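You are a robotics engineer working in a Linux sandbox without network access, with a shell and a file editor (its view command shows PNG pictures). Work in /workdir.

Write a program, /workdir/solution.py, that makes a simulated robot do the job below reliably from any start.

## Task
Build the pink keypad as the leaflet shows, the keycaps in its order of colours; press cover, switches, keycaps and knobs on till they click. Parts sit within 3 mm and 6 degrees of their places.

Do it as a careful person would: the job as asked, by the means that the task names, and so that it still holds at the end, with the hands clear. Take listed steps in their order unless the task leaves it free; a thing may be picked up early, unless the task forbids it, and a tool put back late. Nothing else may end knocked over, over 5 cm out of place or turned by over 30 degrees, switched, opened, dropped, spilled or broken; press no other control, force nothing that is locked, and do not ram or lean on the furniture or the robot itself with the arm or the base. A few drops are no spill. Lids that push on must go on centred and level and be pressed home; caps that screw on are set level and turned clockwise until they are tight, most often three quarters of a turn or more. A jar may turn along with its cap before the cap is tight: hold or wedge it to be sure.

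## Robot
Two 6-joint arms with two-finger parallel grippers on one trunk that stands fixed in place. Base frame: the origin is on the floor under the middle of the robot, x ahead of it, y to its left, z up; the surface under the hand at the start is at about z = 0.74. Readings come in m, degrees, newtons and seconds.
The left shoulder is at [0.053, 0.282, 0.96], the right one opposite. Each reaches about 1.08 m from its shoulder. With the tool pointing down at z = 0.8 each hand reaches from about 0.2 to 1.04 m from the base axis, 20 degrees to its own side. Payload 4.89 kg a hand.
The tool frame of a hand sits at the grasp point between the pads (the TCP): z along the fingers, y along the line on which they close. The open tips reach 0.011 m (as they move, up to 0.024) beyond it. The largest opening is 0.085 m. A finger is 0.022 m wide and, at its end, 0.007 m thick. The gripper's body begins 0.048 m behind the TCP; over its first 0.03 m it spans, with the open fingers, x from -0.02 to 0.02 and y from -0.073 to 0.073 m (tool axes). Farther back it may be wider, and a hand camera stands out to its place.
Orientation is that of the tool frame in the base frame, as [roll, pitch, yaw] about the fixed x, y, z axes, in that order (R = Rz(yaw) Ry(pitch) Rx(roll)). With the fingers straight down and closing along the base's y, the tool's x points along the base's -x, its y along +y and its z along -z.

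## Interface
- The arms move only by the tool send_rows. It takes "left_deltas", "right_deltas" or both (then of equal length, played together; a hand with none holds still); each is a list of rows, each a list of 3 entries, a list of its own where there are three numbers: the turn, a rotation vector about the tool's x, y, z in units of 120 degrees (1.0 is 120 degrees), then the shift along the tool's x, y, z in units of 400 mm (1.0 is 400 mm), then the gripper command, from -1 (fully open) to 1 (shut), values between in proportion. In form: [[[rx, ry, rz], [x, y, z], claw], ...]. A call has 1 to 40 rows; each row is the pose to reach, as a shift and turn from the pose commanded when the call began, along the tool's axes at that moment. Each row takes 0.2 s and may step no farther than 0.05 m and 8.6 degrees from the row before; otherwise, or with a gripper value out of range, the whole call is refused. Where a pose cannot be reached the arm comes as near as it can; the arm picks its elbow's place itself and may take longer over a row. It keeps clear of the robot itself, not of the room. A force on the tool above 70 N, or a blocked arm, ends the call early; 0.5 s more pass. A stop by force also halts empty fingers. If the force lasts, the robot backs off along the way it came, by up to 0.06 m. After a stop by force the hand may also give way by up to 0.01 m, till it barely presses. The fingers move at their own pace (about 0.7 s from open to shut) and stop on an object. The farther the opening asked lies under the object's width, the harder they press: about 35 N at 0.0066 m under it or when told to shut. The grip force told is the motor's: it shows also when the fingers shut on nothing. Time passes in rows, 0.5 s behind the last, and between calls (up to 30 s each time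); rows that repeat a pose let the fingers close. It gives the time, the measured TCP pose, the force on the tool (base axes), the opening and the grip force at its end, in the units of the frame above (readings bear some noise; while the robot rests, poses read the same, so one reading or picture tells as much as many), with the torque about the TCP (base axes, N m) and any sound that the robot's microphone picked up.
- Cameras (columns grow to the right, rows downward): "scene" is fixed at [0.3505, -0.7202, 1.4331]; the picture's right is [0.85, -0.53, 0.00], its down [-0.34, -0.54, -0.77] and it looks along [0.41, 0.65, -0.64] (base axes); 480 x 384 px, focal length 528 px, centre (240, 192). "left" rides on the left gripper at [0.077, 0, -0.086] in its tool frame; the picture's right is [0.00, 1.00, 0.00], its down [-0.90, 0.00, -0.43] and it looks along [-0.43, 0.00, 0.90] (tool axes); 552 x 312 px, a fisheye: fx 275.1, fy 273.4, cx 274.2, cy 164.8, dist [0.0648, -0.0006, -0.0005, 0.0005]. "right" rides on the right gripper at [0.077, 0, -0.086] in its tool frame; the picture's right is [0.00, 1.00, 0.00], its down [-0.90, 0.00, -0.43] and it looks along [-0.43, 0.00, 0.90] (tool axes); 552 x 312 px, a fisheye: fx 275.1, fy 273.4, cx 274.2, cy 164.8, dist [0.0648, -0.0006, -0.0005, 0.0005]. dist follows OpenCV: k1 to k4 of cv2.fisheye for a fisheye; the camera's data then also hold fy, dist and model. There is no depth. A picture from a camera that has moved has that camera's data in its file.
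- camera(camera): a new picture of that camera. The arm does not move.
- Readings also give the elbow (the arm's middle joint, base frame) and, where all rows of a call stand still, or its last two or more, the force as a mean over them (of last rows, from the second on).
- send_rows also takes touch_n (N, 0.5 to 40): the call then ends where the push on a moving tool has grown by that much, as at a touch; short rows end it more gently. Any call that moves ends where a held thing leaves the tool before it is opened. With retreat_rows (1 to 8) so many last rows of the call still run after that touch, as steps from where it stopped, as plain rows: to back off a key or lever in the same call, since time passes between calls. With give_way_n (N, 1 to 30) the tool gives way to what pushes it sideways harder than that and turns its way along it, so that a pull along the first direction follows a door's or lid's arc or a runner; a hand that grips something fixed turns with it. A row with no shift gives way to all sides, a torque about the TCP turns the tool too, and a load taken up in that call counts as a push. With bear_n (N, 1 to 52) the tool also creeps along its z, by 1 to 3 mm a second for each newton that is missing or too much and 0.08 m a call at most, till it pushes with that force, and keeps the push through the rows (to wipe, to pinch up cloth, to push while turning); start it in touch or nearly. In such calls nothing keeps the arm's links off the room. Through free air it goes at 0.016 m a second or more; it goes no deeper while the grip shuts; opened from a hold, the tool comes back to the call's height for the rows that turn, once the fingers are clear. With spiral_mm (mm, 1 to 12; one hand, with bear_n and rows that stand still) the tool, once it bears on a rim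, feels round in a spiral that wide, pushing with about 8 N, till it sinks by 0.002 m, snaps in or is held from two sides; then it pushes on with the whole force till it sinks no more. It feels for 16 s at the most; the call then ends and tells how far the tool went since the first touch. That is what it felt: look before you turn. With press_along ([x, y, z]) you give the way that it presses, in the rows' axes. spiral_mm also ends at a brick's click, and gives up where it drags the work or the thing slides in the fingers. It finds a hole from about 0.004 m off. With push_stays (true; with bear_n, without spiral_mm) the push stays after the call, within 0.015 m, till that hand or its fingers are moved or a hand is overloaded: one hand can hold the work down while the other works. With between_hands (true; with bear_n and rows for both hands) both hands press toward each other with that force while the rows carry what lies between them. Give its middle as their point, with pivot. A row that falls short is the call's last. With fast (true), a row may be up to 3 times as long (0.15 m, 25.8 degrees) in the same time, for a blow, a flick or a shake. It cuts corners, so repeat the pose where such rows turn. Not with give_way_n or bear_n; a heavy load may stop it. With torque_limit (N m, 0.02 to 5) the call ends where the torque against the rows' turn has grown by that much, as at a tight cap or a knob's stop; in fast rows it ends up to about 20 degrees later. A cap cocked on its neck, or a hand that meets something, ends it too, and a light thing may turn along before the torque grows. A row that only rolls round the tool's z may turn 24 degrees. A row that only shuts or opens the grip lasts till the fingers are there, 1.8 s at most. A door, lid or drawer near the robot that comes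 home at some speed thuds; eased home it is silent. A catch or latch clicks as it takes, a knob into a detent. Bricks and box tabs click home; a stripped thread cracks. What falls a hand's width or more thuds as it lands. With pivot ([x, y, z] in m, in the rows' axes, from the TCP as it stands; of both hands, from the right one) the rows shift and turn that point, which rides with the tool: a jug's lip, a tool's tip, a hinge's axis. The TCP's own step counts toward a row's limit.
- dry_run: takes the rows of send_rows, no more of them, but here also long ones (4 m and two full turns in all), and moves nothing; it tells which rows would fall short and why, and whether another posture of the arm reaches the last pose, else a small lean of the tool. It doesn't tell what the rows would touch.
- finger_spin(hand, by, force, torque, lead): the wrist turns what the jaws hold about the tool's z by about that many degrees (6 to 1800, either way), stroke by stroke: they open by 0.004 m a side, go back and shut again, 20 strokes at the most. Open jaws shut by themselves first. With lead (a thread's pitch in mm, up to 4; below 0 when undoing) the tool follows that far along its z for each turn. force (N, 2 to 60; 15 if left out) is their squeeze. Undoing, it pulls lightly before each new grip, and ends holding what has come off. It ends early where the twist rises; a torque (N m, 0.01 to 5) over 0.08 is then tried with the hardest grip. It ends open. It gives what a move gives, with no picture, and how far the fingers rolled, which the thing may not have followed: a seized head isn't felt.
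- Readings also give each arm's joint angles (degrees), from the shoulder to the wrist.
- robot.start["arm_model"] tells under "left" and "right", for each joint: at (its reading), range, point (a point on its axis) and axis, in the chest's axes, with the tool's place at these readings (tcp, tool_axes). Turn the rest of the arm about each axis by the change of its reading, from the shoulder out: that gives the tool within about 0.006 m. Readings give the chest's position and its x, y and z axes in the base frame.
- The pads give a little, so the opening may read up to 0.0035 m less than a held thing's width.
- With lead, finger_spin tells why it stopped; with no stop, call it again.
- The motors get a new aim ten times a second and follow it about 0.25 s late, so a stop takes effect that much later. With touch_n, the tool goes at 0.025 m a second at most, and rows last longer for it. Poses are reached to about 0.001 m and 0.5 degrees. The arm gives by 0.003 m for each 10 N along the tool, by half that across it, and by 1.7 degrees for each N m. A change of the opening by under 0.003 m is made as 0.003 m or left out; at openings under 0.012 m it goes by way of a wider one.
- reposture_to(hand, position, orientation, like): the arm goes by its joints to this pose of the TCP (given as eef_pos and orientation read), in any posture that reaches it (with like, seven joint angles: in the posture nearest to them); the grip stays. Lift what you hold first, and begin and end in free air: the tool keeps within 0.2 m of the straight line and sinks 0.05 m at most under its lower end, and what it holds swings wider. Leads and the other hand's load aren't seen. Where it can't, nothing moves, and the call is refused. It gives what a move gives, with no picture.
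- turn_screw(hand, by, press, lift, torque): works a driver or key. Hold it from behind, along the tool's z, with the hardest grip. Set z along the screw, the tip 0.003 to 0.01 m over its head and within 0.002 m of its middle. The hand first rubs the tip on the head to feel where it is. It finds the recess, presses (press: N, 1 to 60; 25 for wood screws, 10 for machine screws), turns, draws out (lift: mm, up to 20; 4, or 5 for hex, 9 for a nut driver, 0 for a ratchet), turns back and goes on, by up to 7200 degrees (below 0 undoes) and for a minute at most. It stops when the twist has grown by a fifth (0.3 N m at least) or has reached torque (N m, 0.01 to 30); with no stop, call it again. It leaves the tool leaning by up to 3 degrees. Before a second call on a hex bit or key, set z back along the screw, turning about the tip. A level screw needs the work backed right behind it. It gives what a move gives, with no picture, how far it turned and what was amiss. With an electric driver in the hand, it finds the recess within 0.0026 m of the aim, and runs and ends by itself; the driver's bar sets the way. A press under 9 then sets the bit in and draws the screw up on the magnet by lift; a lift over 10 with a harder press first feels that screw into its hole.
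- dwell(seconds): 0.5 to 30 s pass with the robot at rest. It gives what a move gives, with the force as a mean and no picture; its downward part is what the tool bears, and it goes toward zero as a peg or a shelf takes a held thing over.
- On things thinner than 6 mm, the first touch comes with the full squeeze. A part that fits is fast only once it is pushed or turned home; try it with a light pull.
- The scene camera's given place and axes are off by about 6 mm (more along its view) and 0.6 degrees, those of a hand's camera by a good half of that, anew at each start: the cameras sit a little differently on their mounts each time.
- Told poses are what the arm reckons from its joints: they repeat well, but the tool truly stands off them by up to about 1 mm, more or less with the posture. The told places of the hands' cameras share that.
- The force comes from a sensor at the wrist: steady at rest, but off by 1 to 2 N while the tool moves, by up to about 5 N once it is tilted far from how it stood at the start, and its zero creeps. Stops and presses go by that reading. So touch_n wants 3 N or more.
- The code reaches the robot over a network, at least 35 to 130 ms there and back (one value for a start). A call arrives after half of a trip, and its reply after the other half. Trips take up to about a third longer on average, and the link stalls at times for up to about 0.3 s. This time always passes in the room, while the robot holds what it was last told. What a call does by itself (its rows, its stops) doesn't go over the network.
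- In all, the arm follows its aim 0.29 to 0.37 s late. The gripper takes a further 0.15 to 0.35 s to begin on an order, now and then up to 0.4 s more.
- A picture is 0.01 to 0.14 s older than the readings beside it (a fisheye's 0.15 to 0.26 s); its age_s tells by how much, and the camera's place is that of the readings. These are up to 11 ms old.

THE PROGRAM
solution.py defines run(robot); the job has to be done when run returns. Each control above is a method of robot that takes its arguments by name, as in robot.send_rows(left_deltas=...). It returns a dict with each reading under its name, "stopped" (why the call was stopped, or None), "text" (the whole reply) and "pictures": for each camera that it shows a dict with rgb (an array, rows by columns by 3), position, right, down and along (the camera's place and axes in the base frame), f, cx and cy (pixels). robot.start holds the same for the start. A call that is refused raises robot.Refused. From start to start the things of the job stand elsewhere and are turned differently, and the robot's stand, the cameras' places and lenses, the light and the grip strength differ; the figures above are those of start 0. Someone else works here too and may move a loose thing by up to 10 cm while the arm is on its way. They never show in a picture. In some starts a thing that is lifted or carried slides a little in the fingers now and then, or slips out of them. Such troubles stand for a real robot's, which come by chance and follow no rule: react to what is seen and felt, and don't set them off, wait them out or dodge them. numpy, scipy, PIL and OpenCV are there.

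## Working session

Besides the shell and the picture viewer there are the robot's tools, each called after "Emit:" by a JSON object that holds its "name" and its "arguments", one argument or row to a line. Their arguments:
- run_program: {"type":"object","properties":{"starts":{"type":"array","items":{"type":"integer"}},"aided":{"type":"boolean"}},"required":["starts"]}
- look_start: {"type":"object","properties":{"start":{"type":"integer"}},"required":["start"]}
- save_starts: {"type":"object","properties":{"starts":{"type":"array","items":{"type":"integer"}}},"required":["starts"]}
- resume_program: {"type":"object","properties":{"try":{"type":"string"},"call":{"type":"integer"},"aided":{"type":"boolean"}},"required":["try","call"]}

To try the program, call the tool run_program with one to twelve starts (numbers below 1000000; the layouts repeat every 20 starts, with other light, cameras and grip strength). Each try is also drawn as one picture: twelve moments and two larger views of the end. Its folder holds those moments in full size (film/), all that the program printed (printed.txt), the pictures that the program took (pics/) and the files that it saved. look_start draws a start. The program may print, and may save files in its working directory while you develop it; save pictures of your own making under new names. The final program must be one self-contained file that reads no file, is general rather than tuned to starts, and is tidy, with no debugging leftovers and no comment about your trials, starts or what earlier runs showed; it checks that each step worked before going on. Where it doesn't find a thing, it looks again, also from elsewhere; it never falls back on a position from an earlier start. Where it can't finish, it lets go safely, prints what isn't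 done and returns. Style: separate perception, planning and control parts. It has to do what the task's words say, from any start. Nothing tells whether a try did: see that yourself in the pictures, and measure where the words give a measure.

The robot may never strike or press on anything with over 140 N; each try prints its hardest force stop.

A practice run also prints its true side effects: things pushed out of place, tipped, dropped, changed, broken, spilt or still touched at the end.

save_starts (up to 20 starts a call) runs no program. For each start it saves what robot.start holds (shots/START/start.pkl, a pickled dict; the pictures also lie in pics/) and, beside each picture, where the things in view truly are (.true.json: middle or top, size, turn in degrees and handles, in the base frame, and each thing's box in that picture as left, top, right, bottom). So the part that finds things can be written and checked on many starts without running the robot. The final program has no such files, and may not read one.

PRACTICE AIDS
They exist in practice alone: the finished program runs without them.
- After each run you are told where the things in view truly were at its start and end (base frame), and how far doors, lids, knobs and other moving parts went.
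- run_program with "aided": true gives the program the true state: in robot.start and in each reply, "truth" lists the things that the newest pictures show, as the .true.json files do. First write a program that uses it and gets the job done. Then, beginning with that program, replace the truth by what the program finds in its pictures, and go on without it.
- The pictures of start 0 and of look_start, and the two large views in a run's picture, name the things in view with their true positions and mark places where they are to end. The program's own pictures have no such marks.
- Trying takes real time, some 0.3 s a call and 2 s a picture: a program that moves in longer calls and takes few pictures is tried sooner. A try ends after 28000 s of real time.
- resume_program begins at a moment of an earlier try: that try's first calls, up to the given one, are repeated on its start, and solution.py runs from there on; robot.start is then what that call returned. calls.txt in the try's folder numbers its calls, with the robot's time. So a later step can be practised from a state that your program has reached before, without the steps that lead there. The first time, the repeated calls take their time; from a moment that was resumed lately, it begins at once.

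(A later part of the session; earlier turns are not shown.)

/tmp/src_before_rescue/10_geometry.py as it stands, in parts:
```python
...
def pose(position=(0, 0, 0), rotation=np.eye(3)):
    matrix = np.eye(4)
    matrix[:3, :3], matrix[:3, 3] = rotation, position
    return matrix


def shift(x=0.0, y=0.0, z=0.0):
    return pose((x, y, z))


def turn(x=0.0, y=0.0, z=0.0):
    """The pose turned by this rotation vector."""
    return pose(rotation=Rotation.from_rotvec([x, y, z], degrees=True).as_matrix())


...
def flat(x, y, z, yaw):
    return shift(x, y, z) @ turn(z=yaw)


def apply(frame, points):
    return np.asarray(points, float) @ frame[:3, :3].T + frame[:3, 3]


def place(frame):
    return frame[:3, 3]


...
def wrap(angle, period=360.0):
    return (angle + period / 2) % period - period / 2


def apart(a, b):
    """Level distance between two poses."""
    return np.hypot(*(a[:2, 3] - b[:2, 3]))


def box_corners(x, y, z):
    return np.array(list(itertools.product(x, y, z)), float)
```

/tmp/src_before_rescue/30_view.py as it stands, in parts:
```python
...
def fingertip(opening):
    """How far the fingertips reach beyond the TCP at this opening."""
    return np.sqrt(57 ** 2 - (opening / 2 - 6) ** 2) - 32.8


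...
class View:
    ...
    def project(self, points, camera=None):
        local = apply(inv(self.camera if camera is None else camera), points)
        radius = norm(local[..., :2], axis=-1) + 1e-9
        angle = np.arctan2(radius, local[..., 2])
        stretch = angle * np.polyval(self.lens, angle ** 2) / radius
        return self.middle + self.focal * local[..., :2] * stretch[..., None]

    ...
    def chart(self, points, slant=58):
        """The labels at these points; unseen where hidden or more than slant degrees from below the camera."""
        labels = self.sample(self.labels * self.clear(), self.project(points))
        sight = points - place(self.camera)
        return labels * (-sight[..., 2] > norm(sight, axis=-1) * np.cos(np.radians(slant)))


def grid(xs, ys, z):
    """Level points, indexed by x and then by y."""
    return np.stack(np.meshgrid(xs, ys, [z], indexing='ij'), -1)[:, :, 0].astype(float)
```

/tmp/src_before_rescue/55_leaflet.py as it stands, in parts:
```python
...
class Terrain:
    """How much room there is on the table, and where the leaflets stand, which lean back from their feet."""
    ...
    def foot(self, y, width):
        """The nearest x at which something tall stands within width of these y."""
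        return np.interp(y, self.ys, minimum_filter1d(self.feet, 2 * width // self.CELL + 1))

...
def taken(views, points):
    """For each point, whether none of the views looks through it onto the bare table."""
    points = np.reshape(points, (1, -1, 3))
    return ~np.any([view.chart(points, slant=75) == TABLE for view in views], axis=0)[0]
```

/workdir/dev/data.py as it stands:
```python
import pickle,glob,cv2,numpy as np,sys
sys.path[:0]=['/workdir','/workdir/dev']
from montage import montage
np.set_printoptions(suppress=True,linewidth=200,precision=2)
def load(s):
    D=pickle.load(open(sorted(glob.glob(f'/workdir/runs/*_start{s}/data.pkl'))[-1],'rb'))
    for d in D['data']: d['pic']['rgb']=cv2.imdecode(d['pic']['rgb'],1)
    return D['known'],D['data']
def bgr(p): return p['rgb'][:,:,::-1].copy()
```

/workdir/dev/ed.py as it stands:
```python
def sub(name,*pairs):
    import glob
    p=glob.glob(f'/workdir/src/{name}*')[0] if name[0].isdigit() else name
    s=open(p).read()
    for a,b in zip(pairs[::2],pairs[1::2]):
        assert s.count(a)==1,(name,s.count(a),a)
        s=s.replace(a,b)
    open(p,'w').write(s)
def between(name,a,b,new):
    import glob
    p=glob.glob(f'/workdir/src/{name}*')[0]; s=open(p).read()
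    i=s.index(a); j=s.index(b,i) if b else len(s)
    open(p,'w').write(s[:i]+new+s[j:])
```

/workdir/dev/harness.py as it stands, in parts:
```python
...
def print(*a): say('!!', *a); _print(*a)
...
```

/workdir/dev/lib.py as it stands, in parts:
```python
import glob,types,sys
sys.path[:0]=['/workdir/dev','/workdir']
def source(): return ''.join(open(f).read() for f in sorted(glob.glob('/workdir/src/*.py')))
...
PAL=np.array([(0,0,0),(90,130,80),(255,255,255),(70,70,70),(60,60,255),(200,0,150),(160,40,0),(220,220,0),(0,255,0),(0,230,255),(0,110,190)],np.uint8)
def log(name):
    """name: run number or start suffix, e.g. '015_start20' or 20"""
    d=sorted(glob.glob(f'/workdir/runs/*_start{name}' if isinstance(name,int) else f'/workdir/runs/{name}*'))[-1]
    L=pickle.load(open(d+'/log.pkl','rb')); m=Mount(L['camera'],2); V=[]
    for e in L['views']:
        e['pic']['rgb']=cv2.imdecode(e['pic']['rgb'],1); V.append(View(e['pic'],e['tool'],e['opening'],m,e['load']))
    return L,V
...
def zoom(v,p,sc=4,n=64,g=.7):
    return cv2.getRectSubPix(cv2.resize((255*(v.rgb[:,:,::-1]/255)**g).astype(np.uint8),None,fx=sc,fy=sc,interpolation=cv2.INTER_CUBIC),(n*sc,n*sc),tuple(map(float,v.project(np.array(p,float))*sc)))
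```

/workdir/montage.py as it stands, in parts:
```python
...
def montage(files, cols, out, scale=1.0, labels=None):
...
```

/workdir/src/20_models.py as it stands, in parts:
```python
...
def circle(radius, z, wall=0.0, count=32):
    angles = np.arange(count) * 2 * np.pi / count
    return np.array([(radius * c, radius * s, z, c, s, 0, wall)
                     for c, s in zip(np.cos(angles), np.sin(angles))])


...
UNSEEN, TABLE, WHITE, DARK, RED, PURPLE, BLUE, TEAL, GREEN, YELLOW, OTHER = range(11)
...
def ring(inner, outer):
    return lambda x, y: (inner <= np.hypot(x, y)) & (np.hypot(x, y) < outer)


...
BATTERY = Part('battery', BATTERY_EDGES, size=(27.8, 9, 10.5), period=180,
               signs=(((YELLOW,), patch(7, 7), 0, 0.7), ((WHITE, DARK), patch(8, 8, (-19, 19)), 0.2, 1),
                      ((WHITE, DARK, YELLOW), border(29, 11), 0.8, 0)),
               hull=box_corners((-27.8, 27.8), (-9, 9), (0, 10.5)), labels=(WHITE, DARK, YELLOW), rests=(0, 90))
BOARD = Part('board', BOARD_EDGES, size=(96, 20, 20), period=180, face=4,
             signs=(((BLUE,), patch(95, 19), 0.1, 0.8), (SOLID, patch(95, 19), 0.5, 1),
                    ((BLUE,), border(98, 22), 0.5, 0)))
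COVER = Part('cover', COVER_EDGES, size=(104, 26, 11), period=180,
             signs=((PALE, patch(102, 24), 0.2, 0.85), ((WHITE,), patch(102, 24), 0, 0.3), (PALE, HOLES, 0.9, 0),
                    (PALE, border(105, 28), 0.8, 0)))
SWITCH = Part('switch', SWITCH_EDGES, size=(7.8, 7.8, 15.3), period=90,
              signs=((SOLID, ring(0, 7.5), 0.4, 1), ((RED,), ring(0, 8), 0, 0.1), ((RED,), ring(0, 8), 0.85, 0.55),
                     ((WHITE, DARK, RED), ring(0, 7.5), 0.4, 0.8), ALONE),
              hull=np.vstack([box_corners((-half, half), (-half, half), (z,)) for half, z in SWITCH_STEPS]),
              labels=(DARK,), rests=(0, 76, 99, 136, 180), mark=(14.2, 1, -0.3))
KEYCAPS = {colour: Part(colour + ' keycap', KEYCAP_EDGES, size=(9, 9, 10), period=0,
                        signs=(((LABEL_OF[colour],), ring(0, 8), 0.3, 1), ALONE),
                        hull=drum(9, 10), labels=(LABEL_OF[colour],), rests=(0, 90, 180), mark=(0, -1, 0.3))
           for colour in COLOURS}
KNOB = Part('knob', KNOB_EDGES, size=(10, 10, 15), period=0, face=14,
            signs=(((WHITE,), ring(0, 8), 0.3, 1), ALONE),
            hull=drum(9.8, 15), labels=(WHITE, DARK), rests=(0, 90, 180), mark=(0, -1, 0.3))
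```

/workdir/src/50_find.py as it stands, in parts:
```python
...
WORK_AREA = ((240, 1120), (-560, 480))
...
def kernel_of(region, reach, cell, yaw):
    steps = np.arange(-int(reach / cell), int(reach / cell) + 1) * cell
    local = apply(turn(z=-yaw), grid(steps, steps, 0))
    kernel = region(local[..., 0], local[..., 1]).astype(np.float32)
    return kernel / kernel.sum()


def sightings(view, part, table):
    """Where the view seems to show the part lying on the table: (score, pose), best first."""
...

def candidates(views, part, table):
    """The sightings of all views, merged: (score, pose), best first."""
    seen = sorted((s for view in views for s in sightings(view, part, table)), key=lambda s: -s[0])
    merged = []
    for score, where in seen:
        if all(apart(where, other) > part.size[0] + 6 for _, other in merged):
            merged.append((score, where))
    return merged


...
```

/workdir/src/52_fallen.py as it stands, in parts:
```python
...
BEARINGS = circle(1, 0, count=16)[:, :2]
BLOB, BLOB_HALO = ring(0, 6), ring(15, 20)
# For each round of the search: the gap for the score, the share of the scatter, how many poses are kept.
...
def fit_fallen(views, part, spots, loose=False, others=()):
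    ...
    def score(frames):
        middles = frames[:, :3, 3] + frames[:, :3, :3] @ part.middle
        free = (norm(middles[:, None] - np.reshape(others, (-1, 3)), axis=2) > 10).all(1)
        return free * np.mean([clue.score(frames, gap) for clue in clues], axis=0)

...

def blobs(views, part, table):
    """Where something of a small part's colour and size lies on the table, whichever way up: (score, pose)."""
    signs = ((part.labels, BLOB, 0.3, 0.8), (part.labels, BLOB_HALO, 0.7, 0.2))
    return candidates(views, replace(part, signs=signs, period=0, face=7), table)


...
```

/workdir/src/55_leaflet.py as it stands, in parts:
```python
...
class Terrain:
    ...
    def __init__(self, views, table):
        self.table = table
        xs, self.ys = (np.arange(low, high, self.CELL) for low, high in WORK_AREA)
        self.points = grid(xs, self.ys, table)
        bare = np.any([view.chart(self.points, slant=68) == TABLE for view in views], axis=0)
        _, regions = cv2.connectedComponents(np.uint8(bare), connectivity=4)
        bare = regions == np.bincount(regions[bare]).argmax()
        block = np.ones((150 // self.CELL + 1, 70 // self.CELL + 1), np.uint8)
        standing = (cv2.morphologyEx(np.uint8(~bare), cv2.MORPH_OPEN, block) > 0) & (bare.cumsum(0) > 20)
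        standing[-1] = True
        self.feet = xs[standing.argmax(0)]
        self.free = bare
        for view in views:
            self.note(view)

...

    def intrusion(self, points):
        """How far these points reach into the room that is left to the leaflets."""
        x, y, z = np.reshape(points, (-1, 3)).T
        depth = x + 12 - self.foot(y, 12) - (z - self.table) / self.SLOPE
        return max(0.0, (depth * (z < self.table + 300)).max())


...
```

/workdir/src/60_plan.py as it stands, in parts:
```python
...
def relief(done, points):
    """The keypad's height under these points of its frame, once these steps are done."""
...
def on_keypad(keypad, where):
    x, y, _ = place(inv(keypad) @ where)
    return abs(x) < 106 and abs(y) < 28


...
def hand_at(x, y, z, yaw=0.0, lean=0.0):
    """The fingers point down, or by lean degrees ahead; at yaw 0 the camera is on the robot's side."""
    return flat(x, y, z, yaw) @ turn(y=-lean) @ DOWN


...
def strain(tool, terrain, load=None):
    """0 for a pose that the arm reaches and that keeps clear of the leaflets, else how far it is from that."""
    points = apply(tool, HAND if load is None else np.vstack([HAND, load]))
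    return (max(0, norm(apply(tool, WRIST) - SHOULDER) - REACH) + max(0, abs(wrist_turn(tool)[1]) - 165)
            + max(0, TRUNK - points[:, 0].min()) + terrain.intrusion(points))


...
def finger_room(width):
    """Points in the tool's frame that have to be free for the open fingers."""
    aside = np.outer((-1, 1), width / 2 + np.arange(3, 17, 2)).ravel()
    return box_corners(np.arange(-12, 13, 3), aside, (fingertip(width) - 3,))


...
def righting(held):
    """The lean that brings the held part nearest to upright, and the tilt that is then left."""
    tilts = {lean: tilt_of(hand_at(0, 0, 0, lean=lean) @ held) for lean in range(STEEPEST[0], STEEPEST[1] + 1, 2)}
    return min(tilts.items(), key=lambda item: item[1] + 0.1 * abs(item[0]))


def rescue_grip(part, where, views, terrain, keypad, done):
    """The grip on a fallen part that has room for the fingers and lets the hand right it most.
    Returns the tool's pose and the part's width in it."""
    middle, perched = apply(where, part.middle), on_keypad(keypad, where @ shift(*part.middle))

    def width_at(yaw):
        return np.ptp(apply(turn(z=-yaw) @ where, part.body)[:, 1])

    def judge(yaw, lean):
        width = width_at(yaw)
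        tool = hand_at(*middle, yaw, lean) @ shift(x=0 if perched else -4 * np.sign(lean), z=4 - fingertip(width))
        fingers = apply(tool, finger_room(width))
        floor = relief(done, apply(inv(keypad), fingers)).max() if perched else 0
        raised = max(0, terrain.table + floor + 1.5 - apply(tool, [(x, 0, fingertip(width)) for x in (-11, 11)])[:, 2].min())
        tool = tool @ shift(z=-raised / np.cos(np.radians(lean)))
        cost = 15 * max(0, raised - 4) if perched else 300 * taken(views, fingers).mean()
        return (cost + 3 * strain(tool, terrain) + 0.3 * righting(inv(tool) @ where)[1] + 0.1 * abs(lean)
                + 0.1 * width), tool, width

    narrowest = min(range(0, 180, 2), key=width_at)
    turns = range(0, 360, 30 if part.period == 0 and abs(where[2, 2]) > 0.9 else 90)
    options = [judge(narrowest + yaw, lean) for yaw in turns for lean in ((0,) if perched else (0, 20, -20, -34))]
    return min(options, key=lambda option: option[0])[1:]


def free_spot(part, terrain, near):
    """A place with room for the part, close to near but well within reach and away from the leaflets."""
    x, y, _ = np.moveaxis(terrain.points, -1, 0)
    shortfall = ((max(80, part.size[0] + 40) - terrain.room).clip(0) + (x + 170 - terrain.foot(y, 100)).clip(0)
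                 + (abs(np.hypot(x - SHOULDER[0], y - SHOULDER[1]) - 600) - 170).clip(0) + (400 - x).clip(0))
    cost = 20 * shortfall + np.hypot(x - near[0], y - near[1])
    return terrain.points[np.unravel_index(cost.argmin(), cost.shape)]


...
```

View /workdir/viz/a.png

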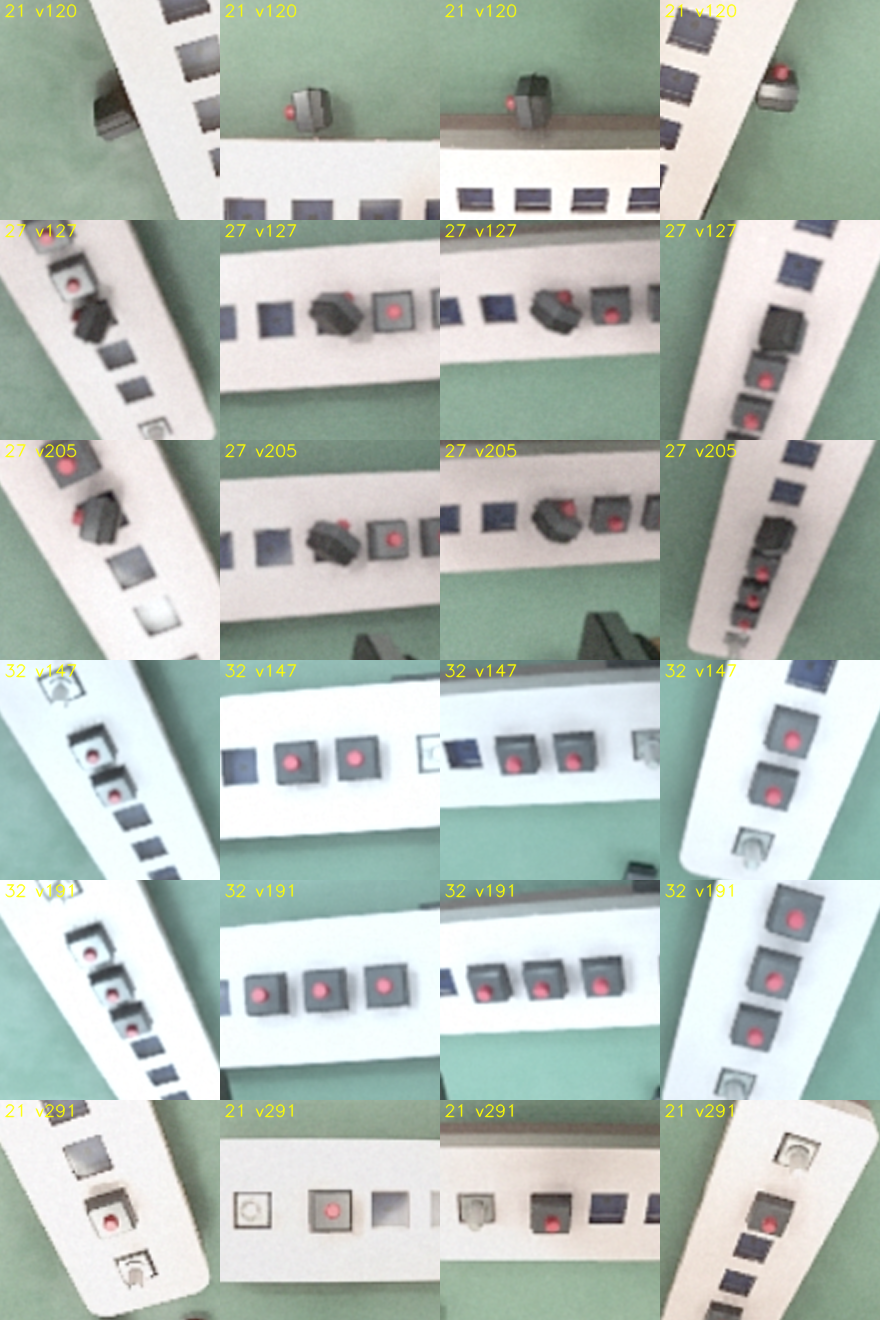

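```bash
cd /workdir; cat > /tmp/e4.py <<'E'
import sys; sys.path.insert(0,'/workdir/dev')
from ed import *
between('52','def blobs','', '''def colour_share(views, points, labels):
    """For each point, about the share of the views that show one of the labels; 0 if one shows the bare table."""
    charts = np.array([view.chart(points) for view in views])
    return np.isin(charts, labels).sum(0) / ((charts != UNSEEN).sum(0) + 0.5) * (charts != TABLE).all(0)


def strays(views, earlier, emptied, part, terrain):
    """Where a small part's colour shows that the earlier views don't show, or show only where one of
    the emptied (part, pose) lay: (score, pose), best first. The part may lie on the table or on a flat thing."""
    cell, found = 2, []
    for floor in (terrain.table, terrain.table + 11):
        points = grid(*(np.arange(low, high, cell) for low, high in WORK_AREA), floor + 6)
        old = cv2.dilate(colour_share(earlier, points, part.labels), np.ones((3, 3)))
        for gone, where in emptied:
            old[(abs(apply(inv(where), points)[..., :2]) < np.add(gone.size[:2], 6)).all(-1)] = 0
        new = (colour_share(views, points, part.labels) - 2 * old).clip(0)
        new[points[..., 0] > terrain.foot(points[..., 1], 0) + 10] = 0
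        core, halo = (cv2.filter2D(new, -1, kernel_of(region, 20, cell, 0)) for region in (BLOB, BLOB_HALO))
        score = core - halo
        peaks = (score > 0.2) & (score == cv2.dilate(score, np.ones((13, 13))))
        found += [(value, shift(x, y, floor)) for value, (x, y, _) in zip(score[peaks], points[peaks])]
    return distinct(found, part.size[0] + 6)
''')
sub('52',"BLOB, BLOB_HALO = ring(0, 6), ring(15, 20)","BLOB, BLOB_HALO = ring(0, 5), ring(14, 19)", "axis=2) > 10).all(1)", "axis=2) > 12.5).all(1)")
sub('50','''def candidates(views, part, table):
    """The sightings of all views, merged: (score, pose), best first."""
    seen = sorted((s for view in views for s in sightings(view, part, table)), key=lambda s: -s[0])
    merged = []
    for score, where in seen:
        if all(apart(where, other) > part.size[0] + 6 for _, other in merged):
            merged.append((score, where))
    return merged
''','''def distinct(found, distance):
    """Of these (score, pose), those with no better one within the distance, best first."""
    kept = []
    for score, where in sorted(found, key=lambda pair: -pair[0]):
        if all(apart(where, other) > distance for _, other in kept):
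            kept.append((score, where))
    return kept


def candidates(views, part, table):
    """The sightings of all views, merged: (score, pose), best first."""
    return distinct([pair for view in views for pair in sightings(view, part, table)], part.size[0] + 6)
''')
E
python3 /tmp/e4.py; cd dev; cat > z4.py <<'E'
from lib import *
import time,os
PARTS={p.name:p for p in [SWITCH,BATTERY,KNOB,BOARD,COVER,*KEYCAPS.values()]}
def part_of(n): return PARTS.get(n) or PARTS.get(n.split()[-1])
def things(E):
    T={}
    for e in E:
        for t in e['truth'] or []: T[t['name'],tuple(t['centre'])]=t
    return list(T.values())
for d in sorted(glob.glob('/workdir/runs/'+sys.argv[1]+'*')):
    n=os.path.basename(d); L,V=log(n); E=L['views']; idx=[i for i,e in enumerate(E) if 'survey' in e['tag']]
    S=[idx[k:k+9] for k in range(0,len(idx),9)]; first=[V[i] for i in S[0]]; T0=things([E[i] for i in S[0]]); out=[]
    for s in S[1:]:
        vs=[V[i] for i in s]; T=things([E[i] for i in s]); K=E[s[0]]['keypad']
        if K is None or len(s)<9: continue
        same=lambda a,b:a['name']==b['name'] and norm(np.subtract(a['centre'],b['centre']))<.004
        emptied=[(part_of(a['name']),flat(*np.array(a['centre'])*1e3,a['yaw'])) for a in T0 if part_of(a['name']) and not any(same(a,b) for b in T)]
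        new=[b for b in T if part_of(b['name']) and not part_of(b['name']).long and not any(same(a,b) for a in T0) and not on_keypad(K,pose(np.array(b['centre'])*1e3))]
        ter=Terrain(vs,L['table'])
        for p in {part_of(b['name']) for b in new}|{SWITCH,KNOB}:
            t0=time.time(); r=[(q,w) for q,w in strays(vs,first,emptied,p,ter) if not on_keypad(K,w)]
            mine=[np.array(b['centre'])*1e3 for b in new if part_of(b['name']) is p]
            txt=' '.join(('*' if any(norm(m[:2]-w[:2,3])<9 for m in mine) else '')+f'{q:.2f}'[1:]+('^' if w[2,3]>745 else '') for q,w in r[:4])
            miss=[m for m in mine if not any(norm(m[:2]-w[:2,3])<9 for q,w in r)]
            if r or mine: out.append(f'v{s[0]} {p.name[:3]}({len(r)}) {txt}'+(f' MISS{miss}' if miss else ''))
        for v in vs: v.__dict__.pop('tones',0); v.__dict__.pop('smooth',0)
    print(n,' | '.join(out),'%.1fs'%(time.time()-t0))
E
python3 z4.py 026
```

```text
026_start21 v40 swi(18) *.54 .53 .52 .49^ | v40 kno(22) .92^ .64 .64 .56^ | v40 yel(16) *.91 .67 .57 .56 | v71 swi(9) .59 .47 .44^ *.40 | v71 kno(19) .92^ .60 .59 .49 | v71 yel(19) *.92 .59 .56 .56 | v108 swi(1) *.84^ | v108 kno(1) .82^ | v108 yel(1) *.92 | v121 swi(12) .65 *.62 .52^ .49 | v121 kno(17) .74 .65 .64 .58^ | v121 yel(19) *.92 .67 .63 .59 | v134 swi(14) *.83^ .54 .53 .52 | v134 kno(24) .88^ .54 .53 .52 | v134 yel(18) *.92 .60 .59^ .57 | v147 swi(3) *.75^ .51 .32^ | v147 kno(3) .79^ .51 .34^ | v147 yel(1) *.92 | v160 swi(20) .66 .65 *.62^ .49^ | v160 kno(27) .66^ .66 .65 .64^ | v160 yel(18) *.92 .67 .62^ .59 | v173 swi(15) *.73^ .56 .55^ .53 | v173 kno(28) .92^ .82^ .56 .55^ | v173 yel(19) *.92 .61 .59 .59 | v186 swi(2) *.69^ .35^ | v186 kno(6) .75^ .45^ .39^ .39^ | v186 yel(1) *.92 | v215 swi(14) .54 .51^ .51 *.50 | v215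 kno(20) .54 .51^ .51 .50 | v215 yel(14) *.92 .66 .63 .61 | v259 swi(17) *.66 .56^ .54 .49 | v259 kno(28) .92^ .67 .56^ .54 | v259 yel(22) *.92 .63 .59 .57^ | v292 swi(1) *.63 | v292 kno(2) .94^ .63 | v292 yel(1) *.92 | v332 swi(13) .55 .49^ .48 .47^ | v332 whi(17) *.94 .65 .64 .60^ | v332 yel(14) *.92 .67 .66^ .58 | v332 kno(19) .94 .64^ .55 .52^ | v348 swi(15) .67 .66^ .53 .49^ | v348 whi(20) .92^ *.90 .52^ .49 | v348 yel(20) *.92 .60 .60 .56 | v348 kno(24) .92 .92^ .67 .53 | v368 whi(2) .94^ *.89 | v368 yel(1) *.92 | v368 kno(2) .94^ .89 | v399 swi(14) .67 .53 .50^ .50 | v399 kno(20) .67 .62 .60^ .53 | v399 red(1) *.94 | v419 swi(12) .61^ .51^ .49^ .37 | v419 kno(19) .61^ .56^ .51^ .49^ | v419 gre(5) *.93 .39^ .38 .30 | v438 swi(1) .22 | v438 kno(1) .86^ | v458 swi(14) .60 .57 .49^ .48 | v458 kno(20) .64 .60 .57 .49^ | v470 swi(16) .49 .47 .46 .41 | v470 kno(24) *.93^ .49 .47^ .47 1.4s
026_start22 v40 swi(31) .66^ .65 .63 .57^ | v40 kno(33) .63 .57^ .49^ .48^ | v40 yel(1) *.93 | v71 swi(25) .55^ .54 .50 .45^ | v71 kno(38) .66 .58^ .57^ .57 | v71 yel(2) *.92 .31^ | v84 swi(4) .37 .27 .23 .21^ | v84 kno(2) .42 .23 | v84 yel(2) *.92 .32^ | v134 swi(28) .67^ .67 .62 *.57 | v134 kno(28) .62 .60 .57^ .50 | v134 yel(3) *.89 .29^ .25 | v167 swi(23) .55^ .55 *.49 .44 | v167 kno(42) .66 .58 .58 .57^ | v167 yel(2) *.83 .28^ 1.1s
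026_start27 v42 swi(4) .41^ .30^ .29^ .22^ | v42 kno(5) .55^ .53 .35 .30^ | v42 yel(1) *.92 | v72 swi(4) .44^ .43^ .23^ .23^ | v72 kno(10) .61^ .59^ .48 .48^ | v72 yel(2) *.92 .30 | v111 swi(1) .21 | v111 yel(1) *.86 | v132 swi(2) .35 .29 | v132 kno(7) .55^ .54 .35 .32^ | v132 yel(1) *.92 | v153 swi(7) .48^ .44^ .37^ .37^ | v153 kno(10) .61^ .57^ .48^ .45^ | v153 yel(2) *.92 .21 | v181 yel(1) *.86 | v206 swi(6) .34 .32^ .31 .27^ | v206 kno(7) .55 .52 .42^ .32 | v206 yel(3) *.92 .42 .26^ | v227 swi(5) .48^ .42^ .34^ .29^ | v227 kno(11) .63^ .52^ .48^ .47 | v227 yel(2) *.92 .21 | v248 yel(1) *.86^ 1.1s
026_start32 v41 swi(31) .65 .61 .58 .58 | v41 kno(38) .61 .60 .60^ .57^ | v41 yel(3) *.89 .22 .22 | v72 swi(30) *.64^ .59^ .53 .51 | v72 kno(36) .69^ .60^ .54^ .53 | v72 yel(1) *.94 | v106 swi(3) *.61 .45^ .22^ | v106 kno(2) .61 .45^ | v106 yel(1) *.92 | v119 swi(24) .55^ *.53 .49^ .47^ | v119 kno(24) .55^ .53 .49^ .47^ | v119 yel(2) *.94 .21^ | v163 swi(30) .62^ *.55 .53 .51 | v163 kno(39) .80 .61^ .57^ .55 | v163 whi(10) *.75 .57^ .51^ .46 | v163 yel(1) *.94 | v204 swi(7) *.53 .38^ .35 .30^ | v204 kno(5) .83 .53 .38^ .30^ | v204 whi(1) *.79 | v204 yel(1) *.92 | v228 swi(23) .55^ .49^ .49^ .47^ | v228 whi(10) *.88 .59 .53^ .49 | v228 yel(3) *.94 .25 .21 | v228 kno(25) .88 .55^ .49^ .49^ 1.2s
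```

```bash
cd /workdir/dev; rm -f ../viz/a.png; cat > z5.py <<'E'
from lib import *
ims=[]
for n,k in (('026_start22',1),('026_start21',1),('026_start32',2)):
    L,V=log(n); E=L['views']; idx=[i for i,e in enumerate(E) if 'survey' in e['tag']]; S=[idx[k:k+9] for k in range(0,len(idx),9)]
    first=[V[i] for i in S[0]]; vs=[V[i] for i in S[k]]; ter=Terrain(vs,740)
    pts=grid(*(np.arange(a,b,2) for a,b in WORK_AREA),746)
    ch=np.array([v.chart(pts) for v in vs]); d=np.array([norm(pts[...,:2]-place(v.camera)[:2],axis=-1)+1e4*(c==0) for v,c in zip(vs,ch)])
    im=PAL[np.take_along_axis(ch,d.argmin(0)[None],0)[0]].copy()
    for q,w in strays(vs,first,[],KNOB,ter):
        if q>.4: cv2.circle(im,(int((w[1,3]+560)/2),int((w[0,3]-240)/2)),8,(255,0,255),2)
    ims.append(im[::-1,::-1].copy())
montage(ims,3,'../viz/a.png',1,['']*3)
E
python3 z5.py
```

```text
(no output)
```

View /workdir/viz/a.png

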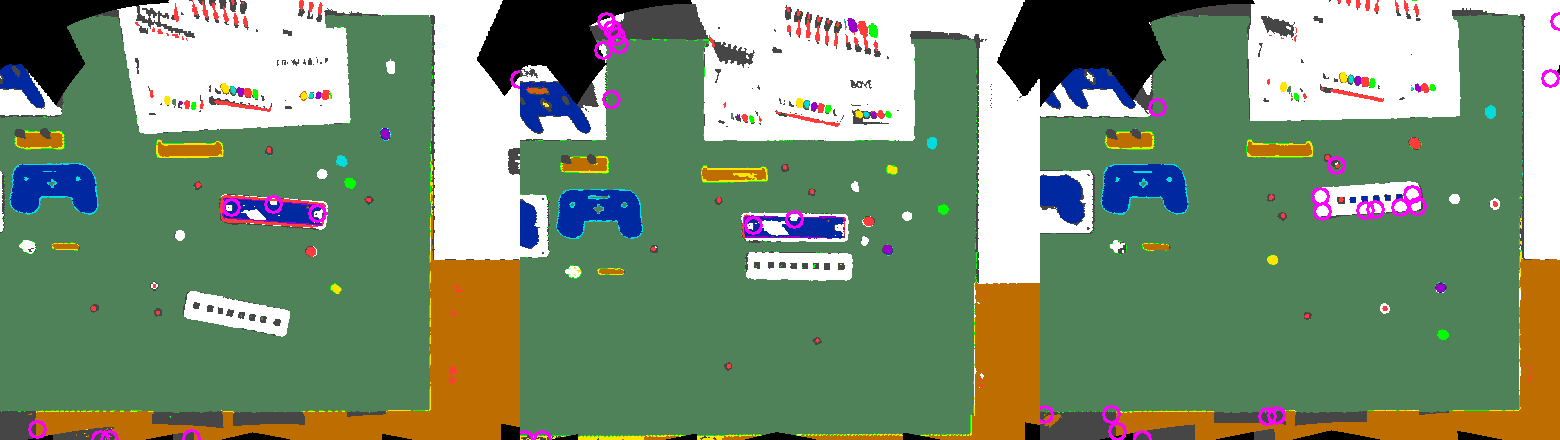

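```bash
cd /workdir; cat > /tmp/e5.py <<'E'
import sys; sys.path.insert(0,'/workdir/dev')
from ed import *
sub('55','''        self.free = bare
''','''        self.outline = cv2.convexHull(np.float32(self.points[bare][:, :2]))
        self.free = bare
''','''    def intrusion(self''','''    def holds(self, where):
        """Whether this pose lies over the table, in front of the leaflets."""
        x, y, _ = place(where)
        return cv2.pointPolygonTest(self.outline, (x, y), True) > 0 and x < self.foot(y, 20) + 10

    def intrusion(self''')
sub('52','''def colour_share(views, points, labels):
    """For each point, about the share of the views that show one of the labels; 0 if one shows the bare table."""
    charts = np.array([view.chart(points) for view in views])
    return np.isin(charts, labels).sum(0) / ((charts != UNSEEN).sum(0) + 0.5) * (charts != TABLE).all(0)
''','''def label_share(views, points, labels):
    """For each point, about the share of the views that show one of the labels; 0 if one shows the bare table."""
    charts = np.array([view.chart(points) for view in views])
    shown = (charts != UNSEEN).sum(0)
    share = np.isin(charts, labels).sum(0) / (shown + 0.5) * (charts != TABLE).all(0)
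    return np.where(shown, share, UNSEEN in labels)
''','''colour_share(earlier, points, part.labels)''','''label_share(earlier, points, part.labels + (UNSEEN,)).clip(0, 1)''',
'''(colour_share(views''','''(label_share(views''','''        new[points[..., 0] > terrain.foot(points[..., 1], 0) + 10] = 0
''','','''    return distinct(found, part.size[0] + 6)''','''    return [where for _, where in distinct(found, part.size[0] + 6) if terrain.holds(where)]''')
sub('52','''    """For each point, about the share of the views that show one of the labels; 0 if one shows the bare table."""
''','''    """For each point, about the share of the views that show one of the labels; 0 if one shows
    the bare table, NaN if none shows the point."""
''','''    share = np.isin(charts, labels).sum(0) / (shown + 0.5) * (charts != TABLE).all(0)
    return np.where(shown, share, UNSEEN in labels)''','''    return np.where(shown, np.isin(charts, labels).sum(0) / (shown + 0.5) * (charts != TABLE).all(0), np.nan)''',
'''cv2.dilate(label_share(earlier, points, part.labels + (UNSEEN,)).clip(0, 1), np.ones((3, 3)))''','''cv2.dilate(np.nan_to_num(label_share(earlier, points, part.labels), nan=1), np.ones((3, 3)))''',
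'''(label_share(views, points, part.labels) - 2 * old).clip(0)''','''np.nan_to_num(label_share(views, points, part.labels) - 2 * old).clip(0)''',
'''lay: (score, pose), best first.''','''lay; likeliest first.''')
between('60','def rescue_grip','def free_spot','''def perched(part, where, table):
    """Whether the part lies on something other than the table."""
    return apply(where, part.body)[:, 2].min() > table + 4


def rescue_grips(part, where, views, terrain, keypad, done):
    """The grips on a fallen part, each the tool's pose and the part's width in it. The first ones have
    room for the fingers, take the part deep and squarely, and let the hand right it most."""
    body, middle, high = apply(where, part.body), apply(where, part.middle), perched(part, where, terrain.table)

    def width_at(yaw):
        return np.ptp(apply(turn(z=-yaw), body)[:, 1])

    def judge(yaw, lean, aside):
        width = width_at(yaw)
        reach = fingertip(width)
        tool = hand_at(*middle, yaw, lean) @ shift(x=aside, z=4 - reach)
        fingers = box_corners(np.arange(-12, 13, 3), np.outer((-1, 1), width / 2 + np.arange(2, 17, 2)).ravel(),
                              reach - np.array([0, 10, 20]))
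        points = apply(tool, fingers)
        floor = np.maximum(terrain.table + relief(done, apply(inv(keypad), points)), body[:, 2].min())
        raised = max(0, (floor + 1.5 - points[:, 2]).max())
        tool = shift(z=raised) @ tool
        held = inv(tool) @ where
        crowded = 0 if high else taken(views, apply(tool, finger_room(width))).mean()
        lean_after, tilt_left = righting(held)
        return (150 * crowded + 3 * strain(tool, terrain) + 15 * max(0, raised - 4.5) + 0.3 * tilt_left + 0.1 * abs(lean)
                + 0.2 * abs(aside - 4 * (lean_after < -35) * -1) + 3 * (width - width_at(square(yaw))), tool, width)

    narrowest = min(range(0, 180, 2), key=width_at)

    def square(yaw):
        return yaw - wrap(yaw - narrowest, 90)

    options = itertools.product(narrowest + np.arange(0, 360, 15), (0,) if high else (0, 20, -20, -34), (-5, 0, 5))
    return [option[1:] for option in sorted((judge(*option) for option in options), key=lambda option: option[0])]


''')
E
python3 /tmp/e5.py; cd dev; sed -i 's/r=\[(q,w) for q,w in strays(vs,first,emptied,p,ter)/r=[(.11,w) for w in strays(vs,first,emptied,p,ter)/; s/f.{q:.2f}.\[1:\]/"o"/' z4.py; python3 z4.py 026
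```

```text
026_start21 v40 yel(1) *o | v40 swi(3) *o o^ o^ | v40 kno(4) o^ o o^ o^ | v71 yel(1) *o | v71 swi(1) *o | v71 kno(2) o^ o | v108 yel(1) *o | v108 swi(1) *o^ | v108 kno(1) o^ | v121 yel(3) *o o^ o | v121 swi(2) *o o^ | v121 kno(2) o o^ | v134 yel(2) *o o^ | v134 swi(5) *o^ o^ o^ o | v134 kno(5) o^ o^ o^ o^ | v147 yel(1) *o | v147 swi(2) *o^ o^ | v147 kno(2) o^ o^ | v160 yel(2) *o o^ | v160 swi(2) *o^ o^ | v160 kno(8) o^ o^ o^ o^ | v173 yel(2) *o o^ | v173 swi(4) *o^ o^ o^ o | v173 kno(8) o^ o^ o^ o^ | v186 yel(1) *o | v186 swi(1) *o^ | v186 kno(5) o^ o^ o^ o^ | v215 yel(1) *o | v215 swi(2) *o o^ | v215 kno(4) o o^ o o^ | v259 yel(1) *o | v259 swi(5) *o o o^ o^ | v259 kno(5) o^ o o o | v292 yel(1) *o | v292 swi(1) *o | v292 kno(2) o^ o | v332 swi(2) o^ o | v332 whi(4) *o o^ o o^ | v332 yel(1) *o | v332 kno(3) o o^ o^ | v348 swi(4) o^ o^ o^ o | v348 whi(3) o^ *o o | v348 yel(2) *o o^ | v348 kno(5) o o^ o o | v368 whi(2) o^ *o | v368 yel(1) *o | v368 kno(2) o^ o | v399 red(1) *o | v399 swi(2) o^ o | v399 kno(3) o^ o o^ | v419 gre(2) *o o | v419 swi(4) o^ o^ o^ o | v419 kno(1) o | v438 kno(1) o^ | v458 swi(2) o^ o^ | v458 kno(3) o^ o^ o | v470 swi(4) o^ o^ o^ o | v470 kno(3) *o^ o o^ 1.4s
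026_start22 v40 yel(1) *o | v40 swi(4) o o^ o o^ | v40 kno(8) o o^ o^ o | v71 yel(2) *o o^ | v71 swi(4) o o o^ o^ | v71 kno(7) o^ o o^ o^ | v84 yel(2) *o o^ | v84 swi(4) o o o o^ | v84 kno(2) o o | v134 yel(3) *o o^ o | v134 swi(3) *o o^ o | v134 kno(6) o o o^ o^ | v167 yel(2) *o o^ | v167 swi(1) *o | v167 kno(5) o o^ o^ o^ 1.2s
026_start27 v42 yel(1) *o | v42 swi(4) o^ o^ o^ o^ | v42 kno(4) o o^ o^ o^ | v72 yel(1) *o | v72 swi(2) o^ o^ | v72 kno(1) o^ | v111 yel(1) *o | v132 yel(1) *o | v132 swi(1) o | v132 kno(1) o | v153 yel(1) *o | v153 swi(4) o^ o^ o^ o | v153 kno(1) o^ | v181 yel(1) *o | v206 yel(1) *o | v206 swi(4) o^ o^ o^ o^ | v206 kno(2) o o^ | v227 yel(1) *o | v227 swi(3) o^ o^ o^ | v227 kno(2) o^ o^ | v248 yel(1) *o^ 1.1s
026_start32 v41 yel(2) *o o | v41 swi(8) o o o o | v41 kno(17) o o o^ o^ | v72 yel(1) *o | v72 swi(4) *o^ o^ o o^ | v72 kno(6) o^ o^ o o^ | v106 yel(1) *o | v106 swi(1) *o | v106 kno(1) o | v119 yel(1) *o | v119 swi(3) *o o^ o | v119 kno(4) o o^ o o | v163 swi(3) o^ *o o | v163 kno(8) o o^ o o | v163 whi(2) *o o^ | v163 yel(1) *o | v204 swi(1) *o | v204 kno(2) o o | v204 whi(1) *o | v204 yel(1) *o | v228 swi(2) o o | v228 whi(4) *o o^ o^ o | v228 yel(1) *o | v228 kno(4) o o^ o o 1.3s
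```

```bash
cd /workdir/dev; rm -f ../viz/a.png; cat > z3.py <<'E'
from lib import *
ims=[];lab=[]
for run,last in (('026_start21',52),('026_start21',62),('026_start22',52),('026_start22',101),('026_start21',482),('026_start21',487)):
    L,V=log(run); f=[f for f in L['fallen'] if f['last']==last+1][0]; P=f['pose']
    for v in V[last+1-f['n']:last+1]:
        c=apply(P,(0,0,5)); z=zoom(v,c,3,60); a,b=(v.project(apply(P,[(0,0,0),(0,0,22)]))-v.project(c))*3+90
        cv2.arrowedLine(z,tuple(b.astype(int)-((b-a)*.4).astype(int)),tuple(b.astype(int)),(0,0,255),1); ims.append(z); lab.append(f'{run[-2:]} v{last}')
montage(ims,8,'../viz/a.png',1,lab)
E
python3 z3.py; grep -E "rescue_grip|fit_fallen" ../runs/026_start21/trace.txt | head -8
```

```text
[242 c141 v52] fit_fallen T q0.71 t90 true e1 t90 at [ 777.39 -265.9   749.02]
[242 c141 v52] rescue_grip w 18.1 heading -2 lean 20 righting (34, np.float64(36.00744697412557))
[281 c159 v57] fit_fallen T q0.79 t180 true e0 t180 at [ 602.31 -351.17  745.02]
[281 c159 v57] rescue_grip w 17.7 heading 8 lean 20 righting (-58, np.float64(102.0))
[327 c178 v62] fit_fallen T q0.72 t90 true e1 t90 at [ 602.37 -345.92  749.02]
[327 c178 v62] rescue_grip w 18.1 heading 80 lean 20 righting (-58, np.float64(12.029140213130459))
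[372 c199 v68] fit_fallen T q0.62 t0 true e1 t0 at [ 496.89 -350.44  745.02]
[432 c236 v83] fit_fallen T q0.76 t180 true e0 t180 at [ 518.77 -373.83  745.02]
```

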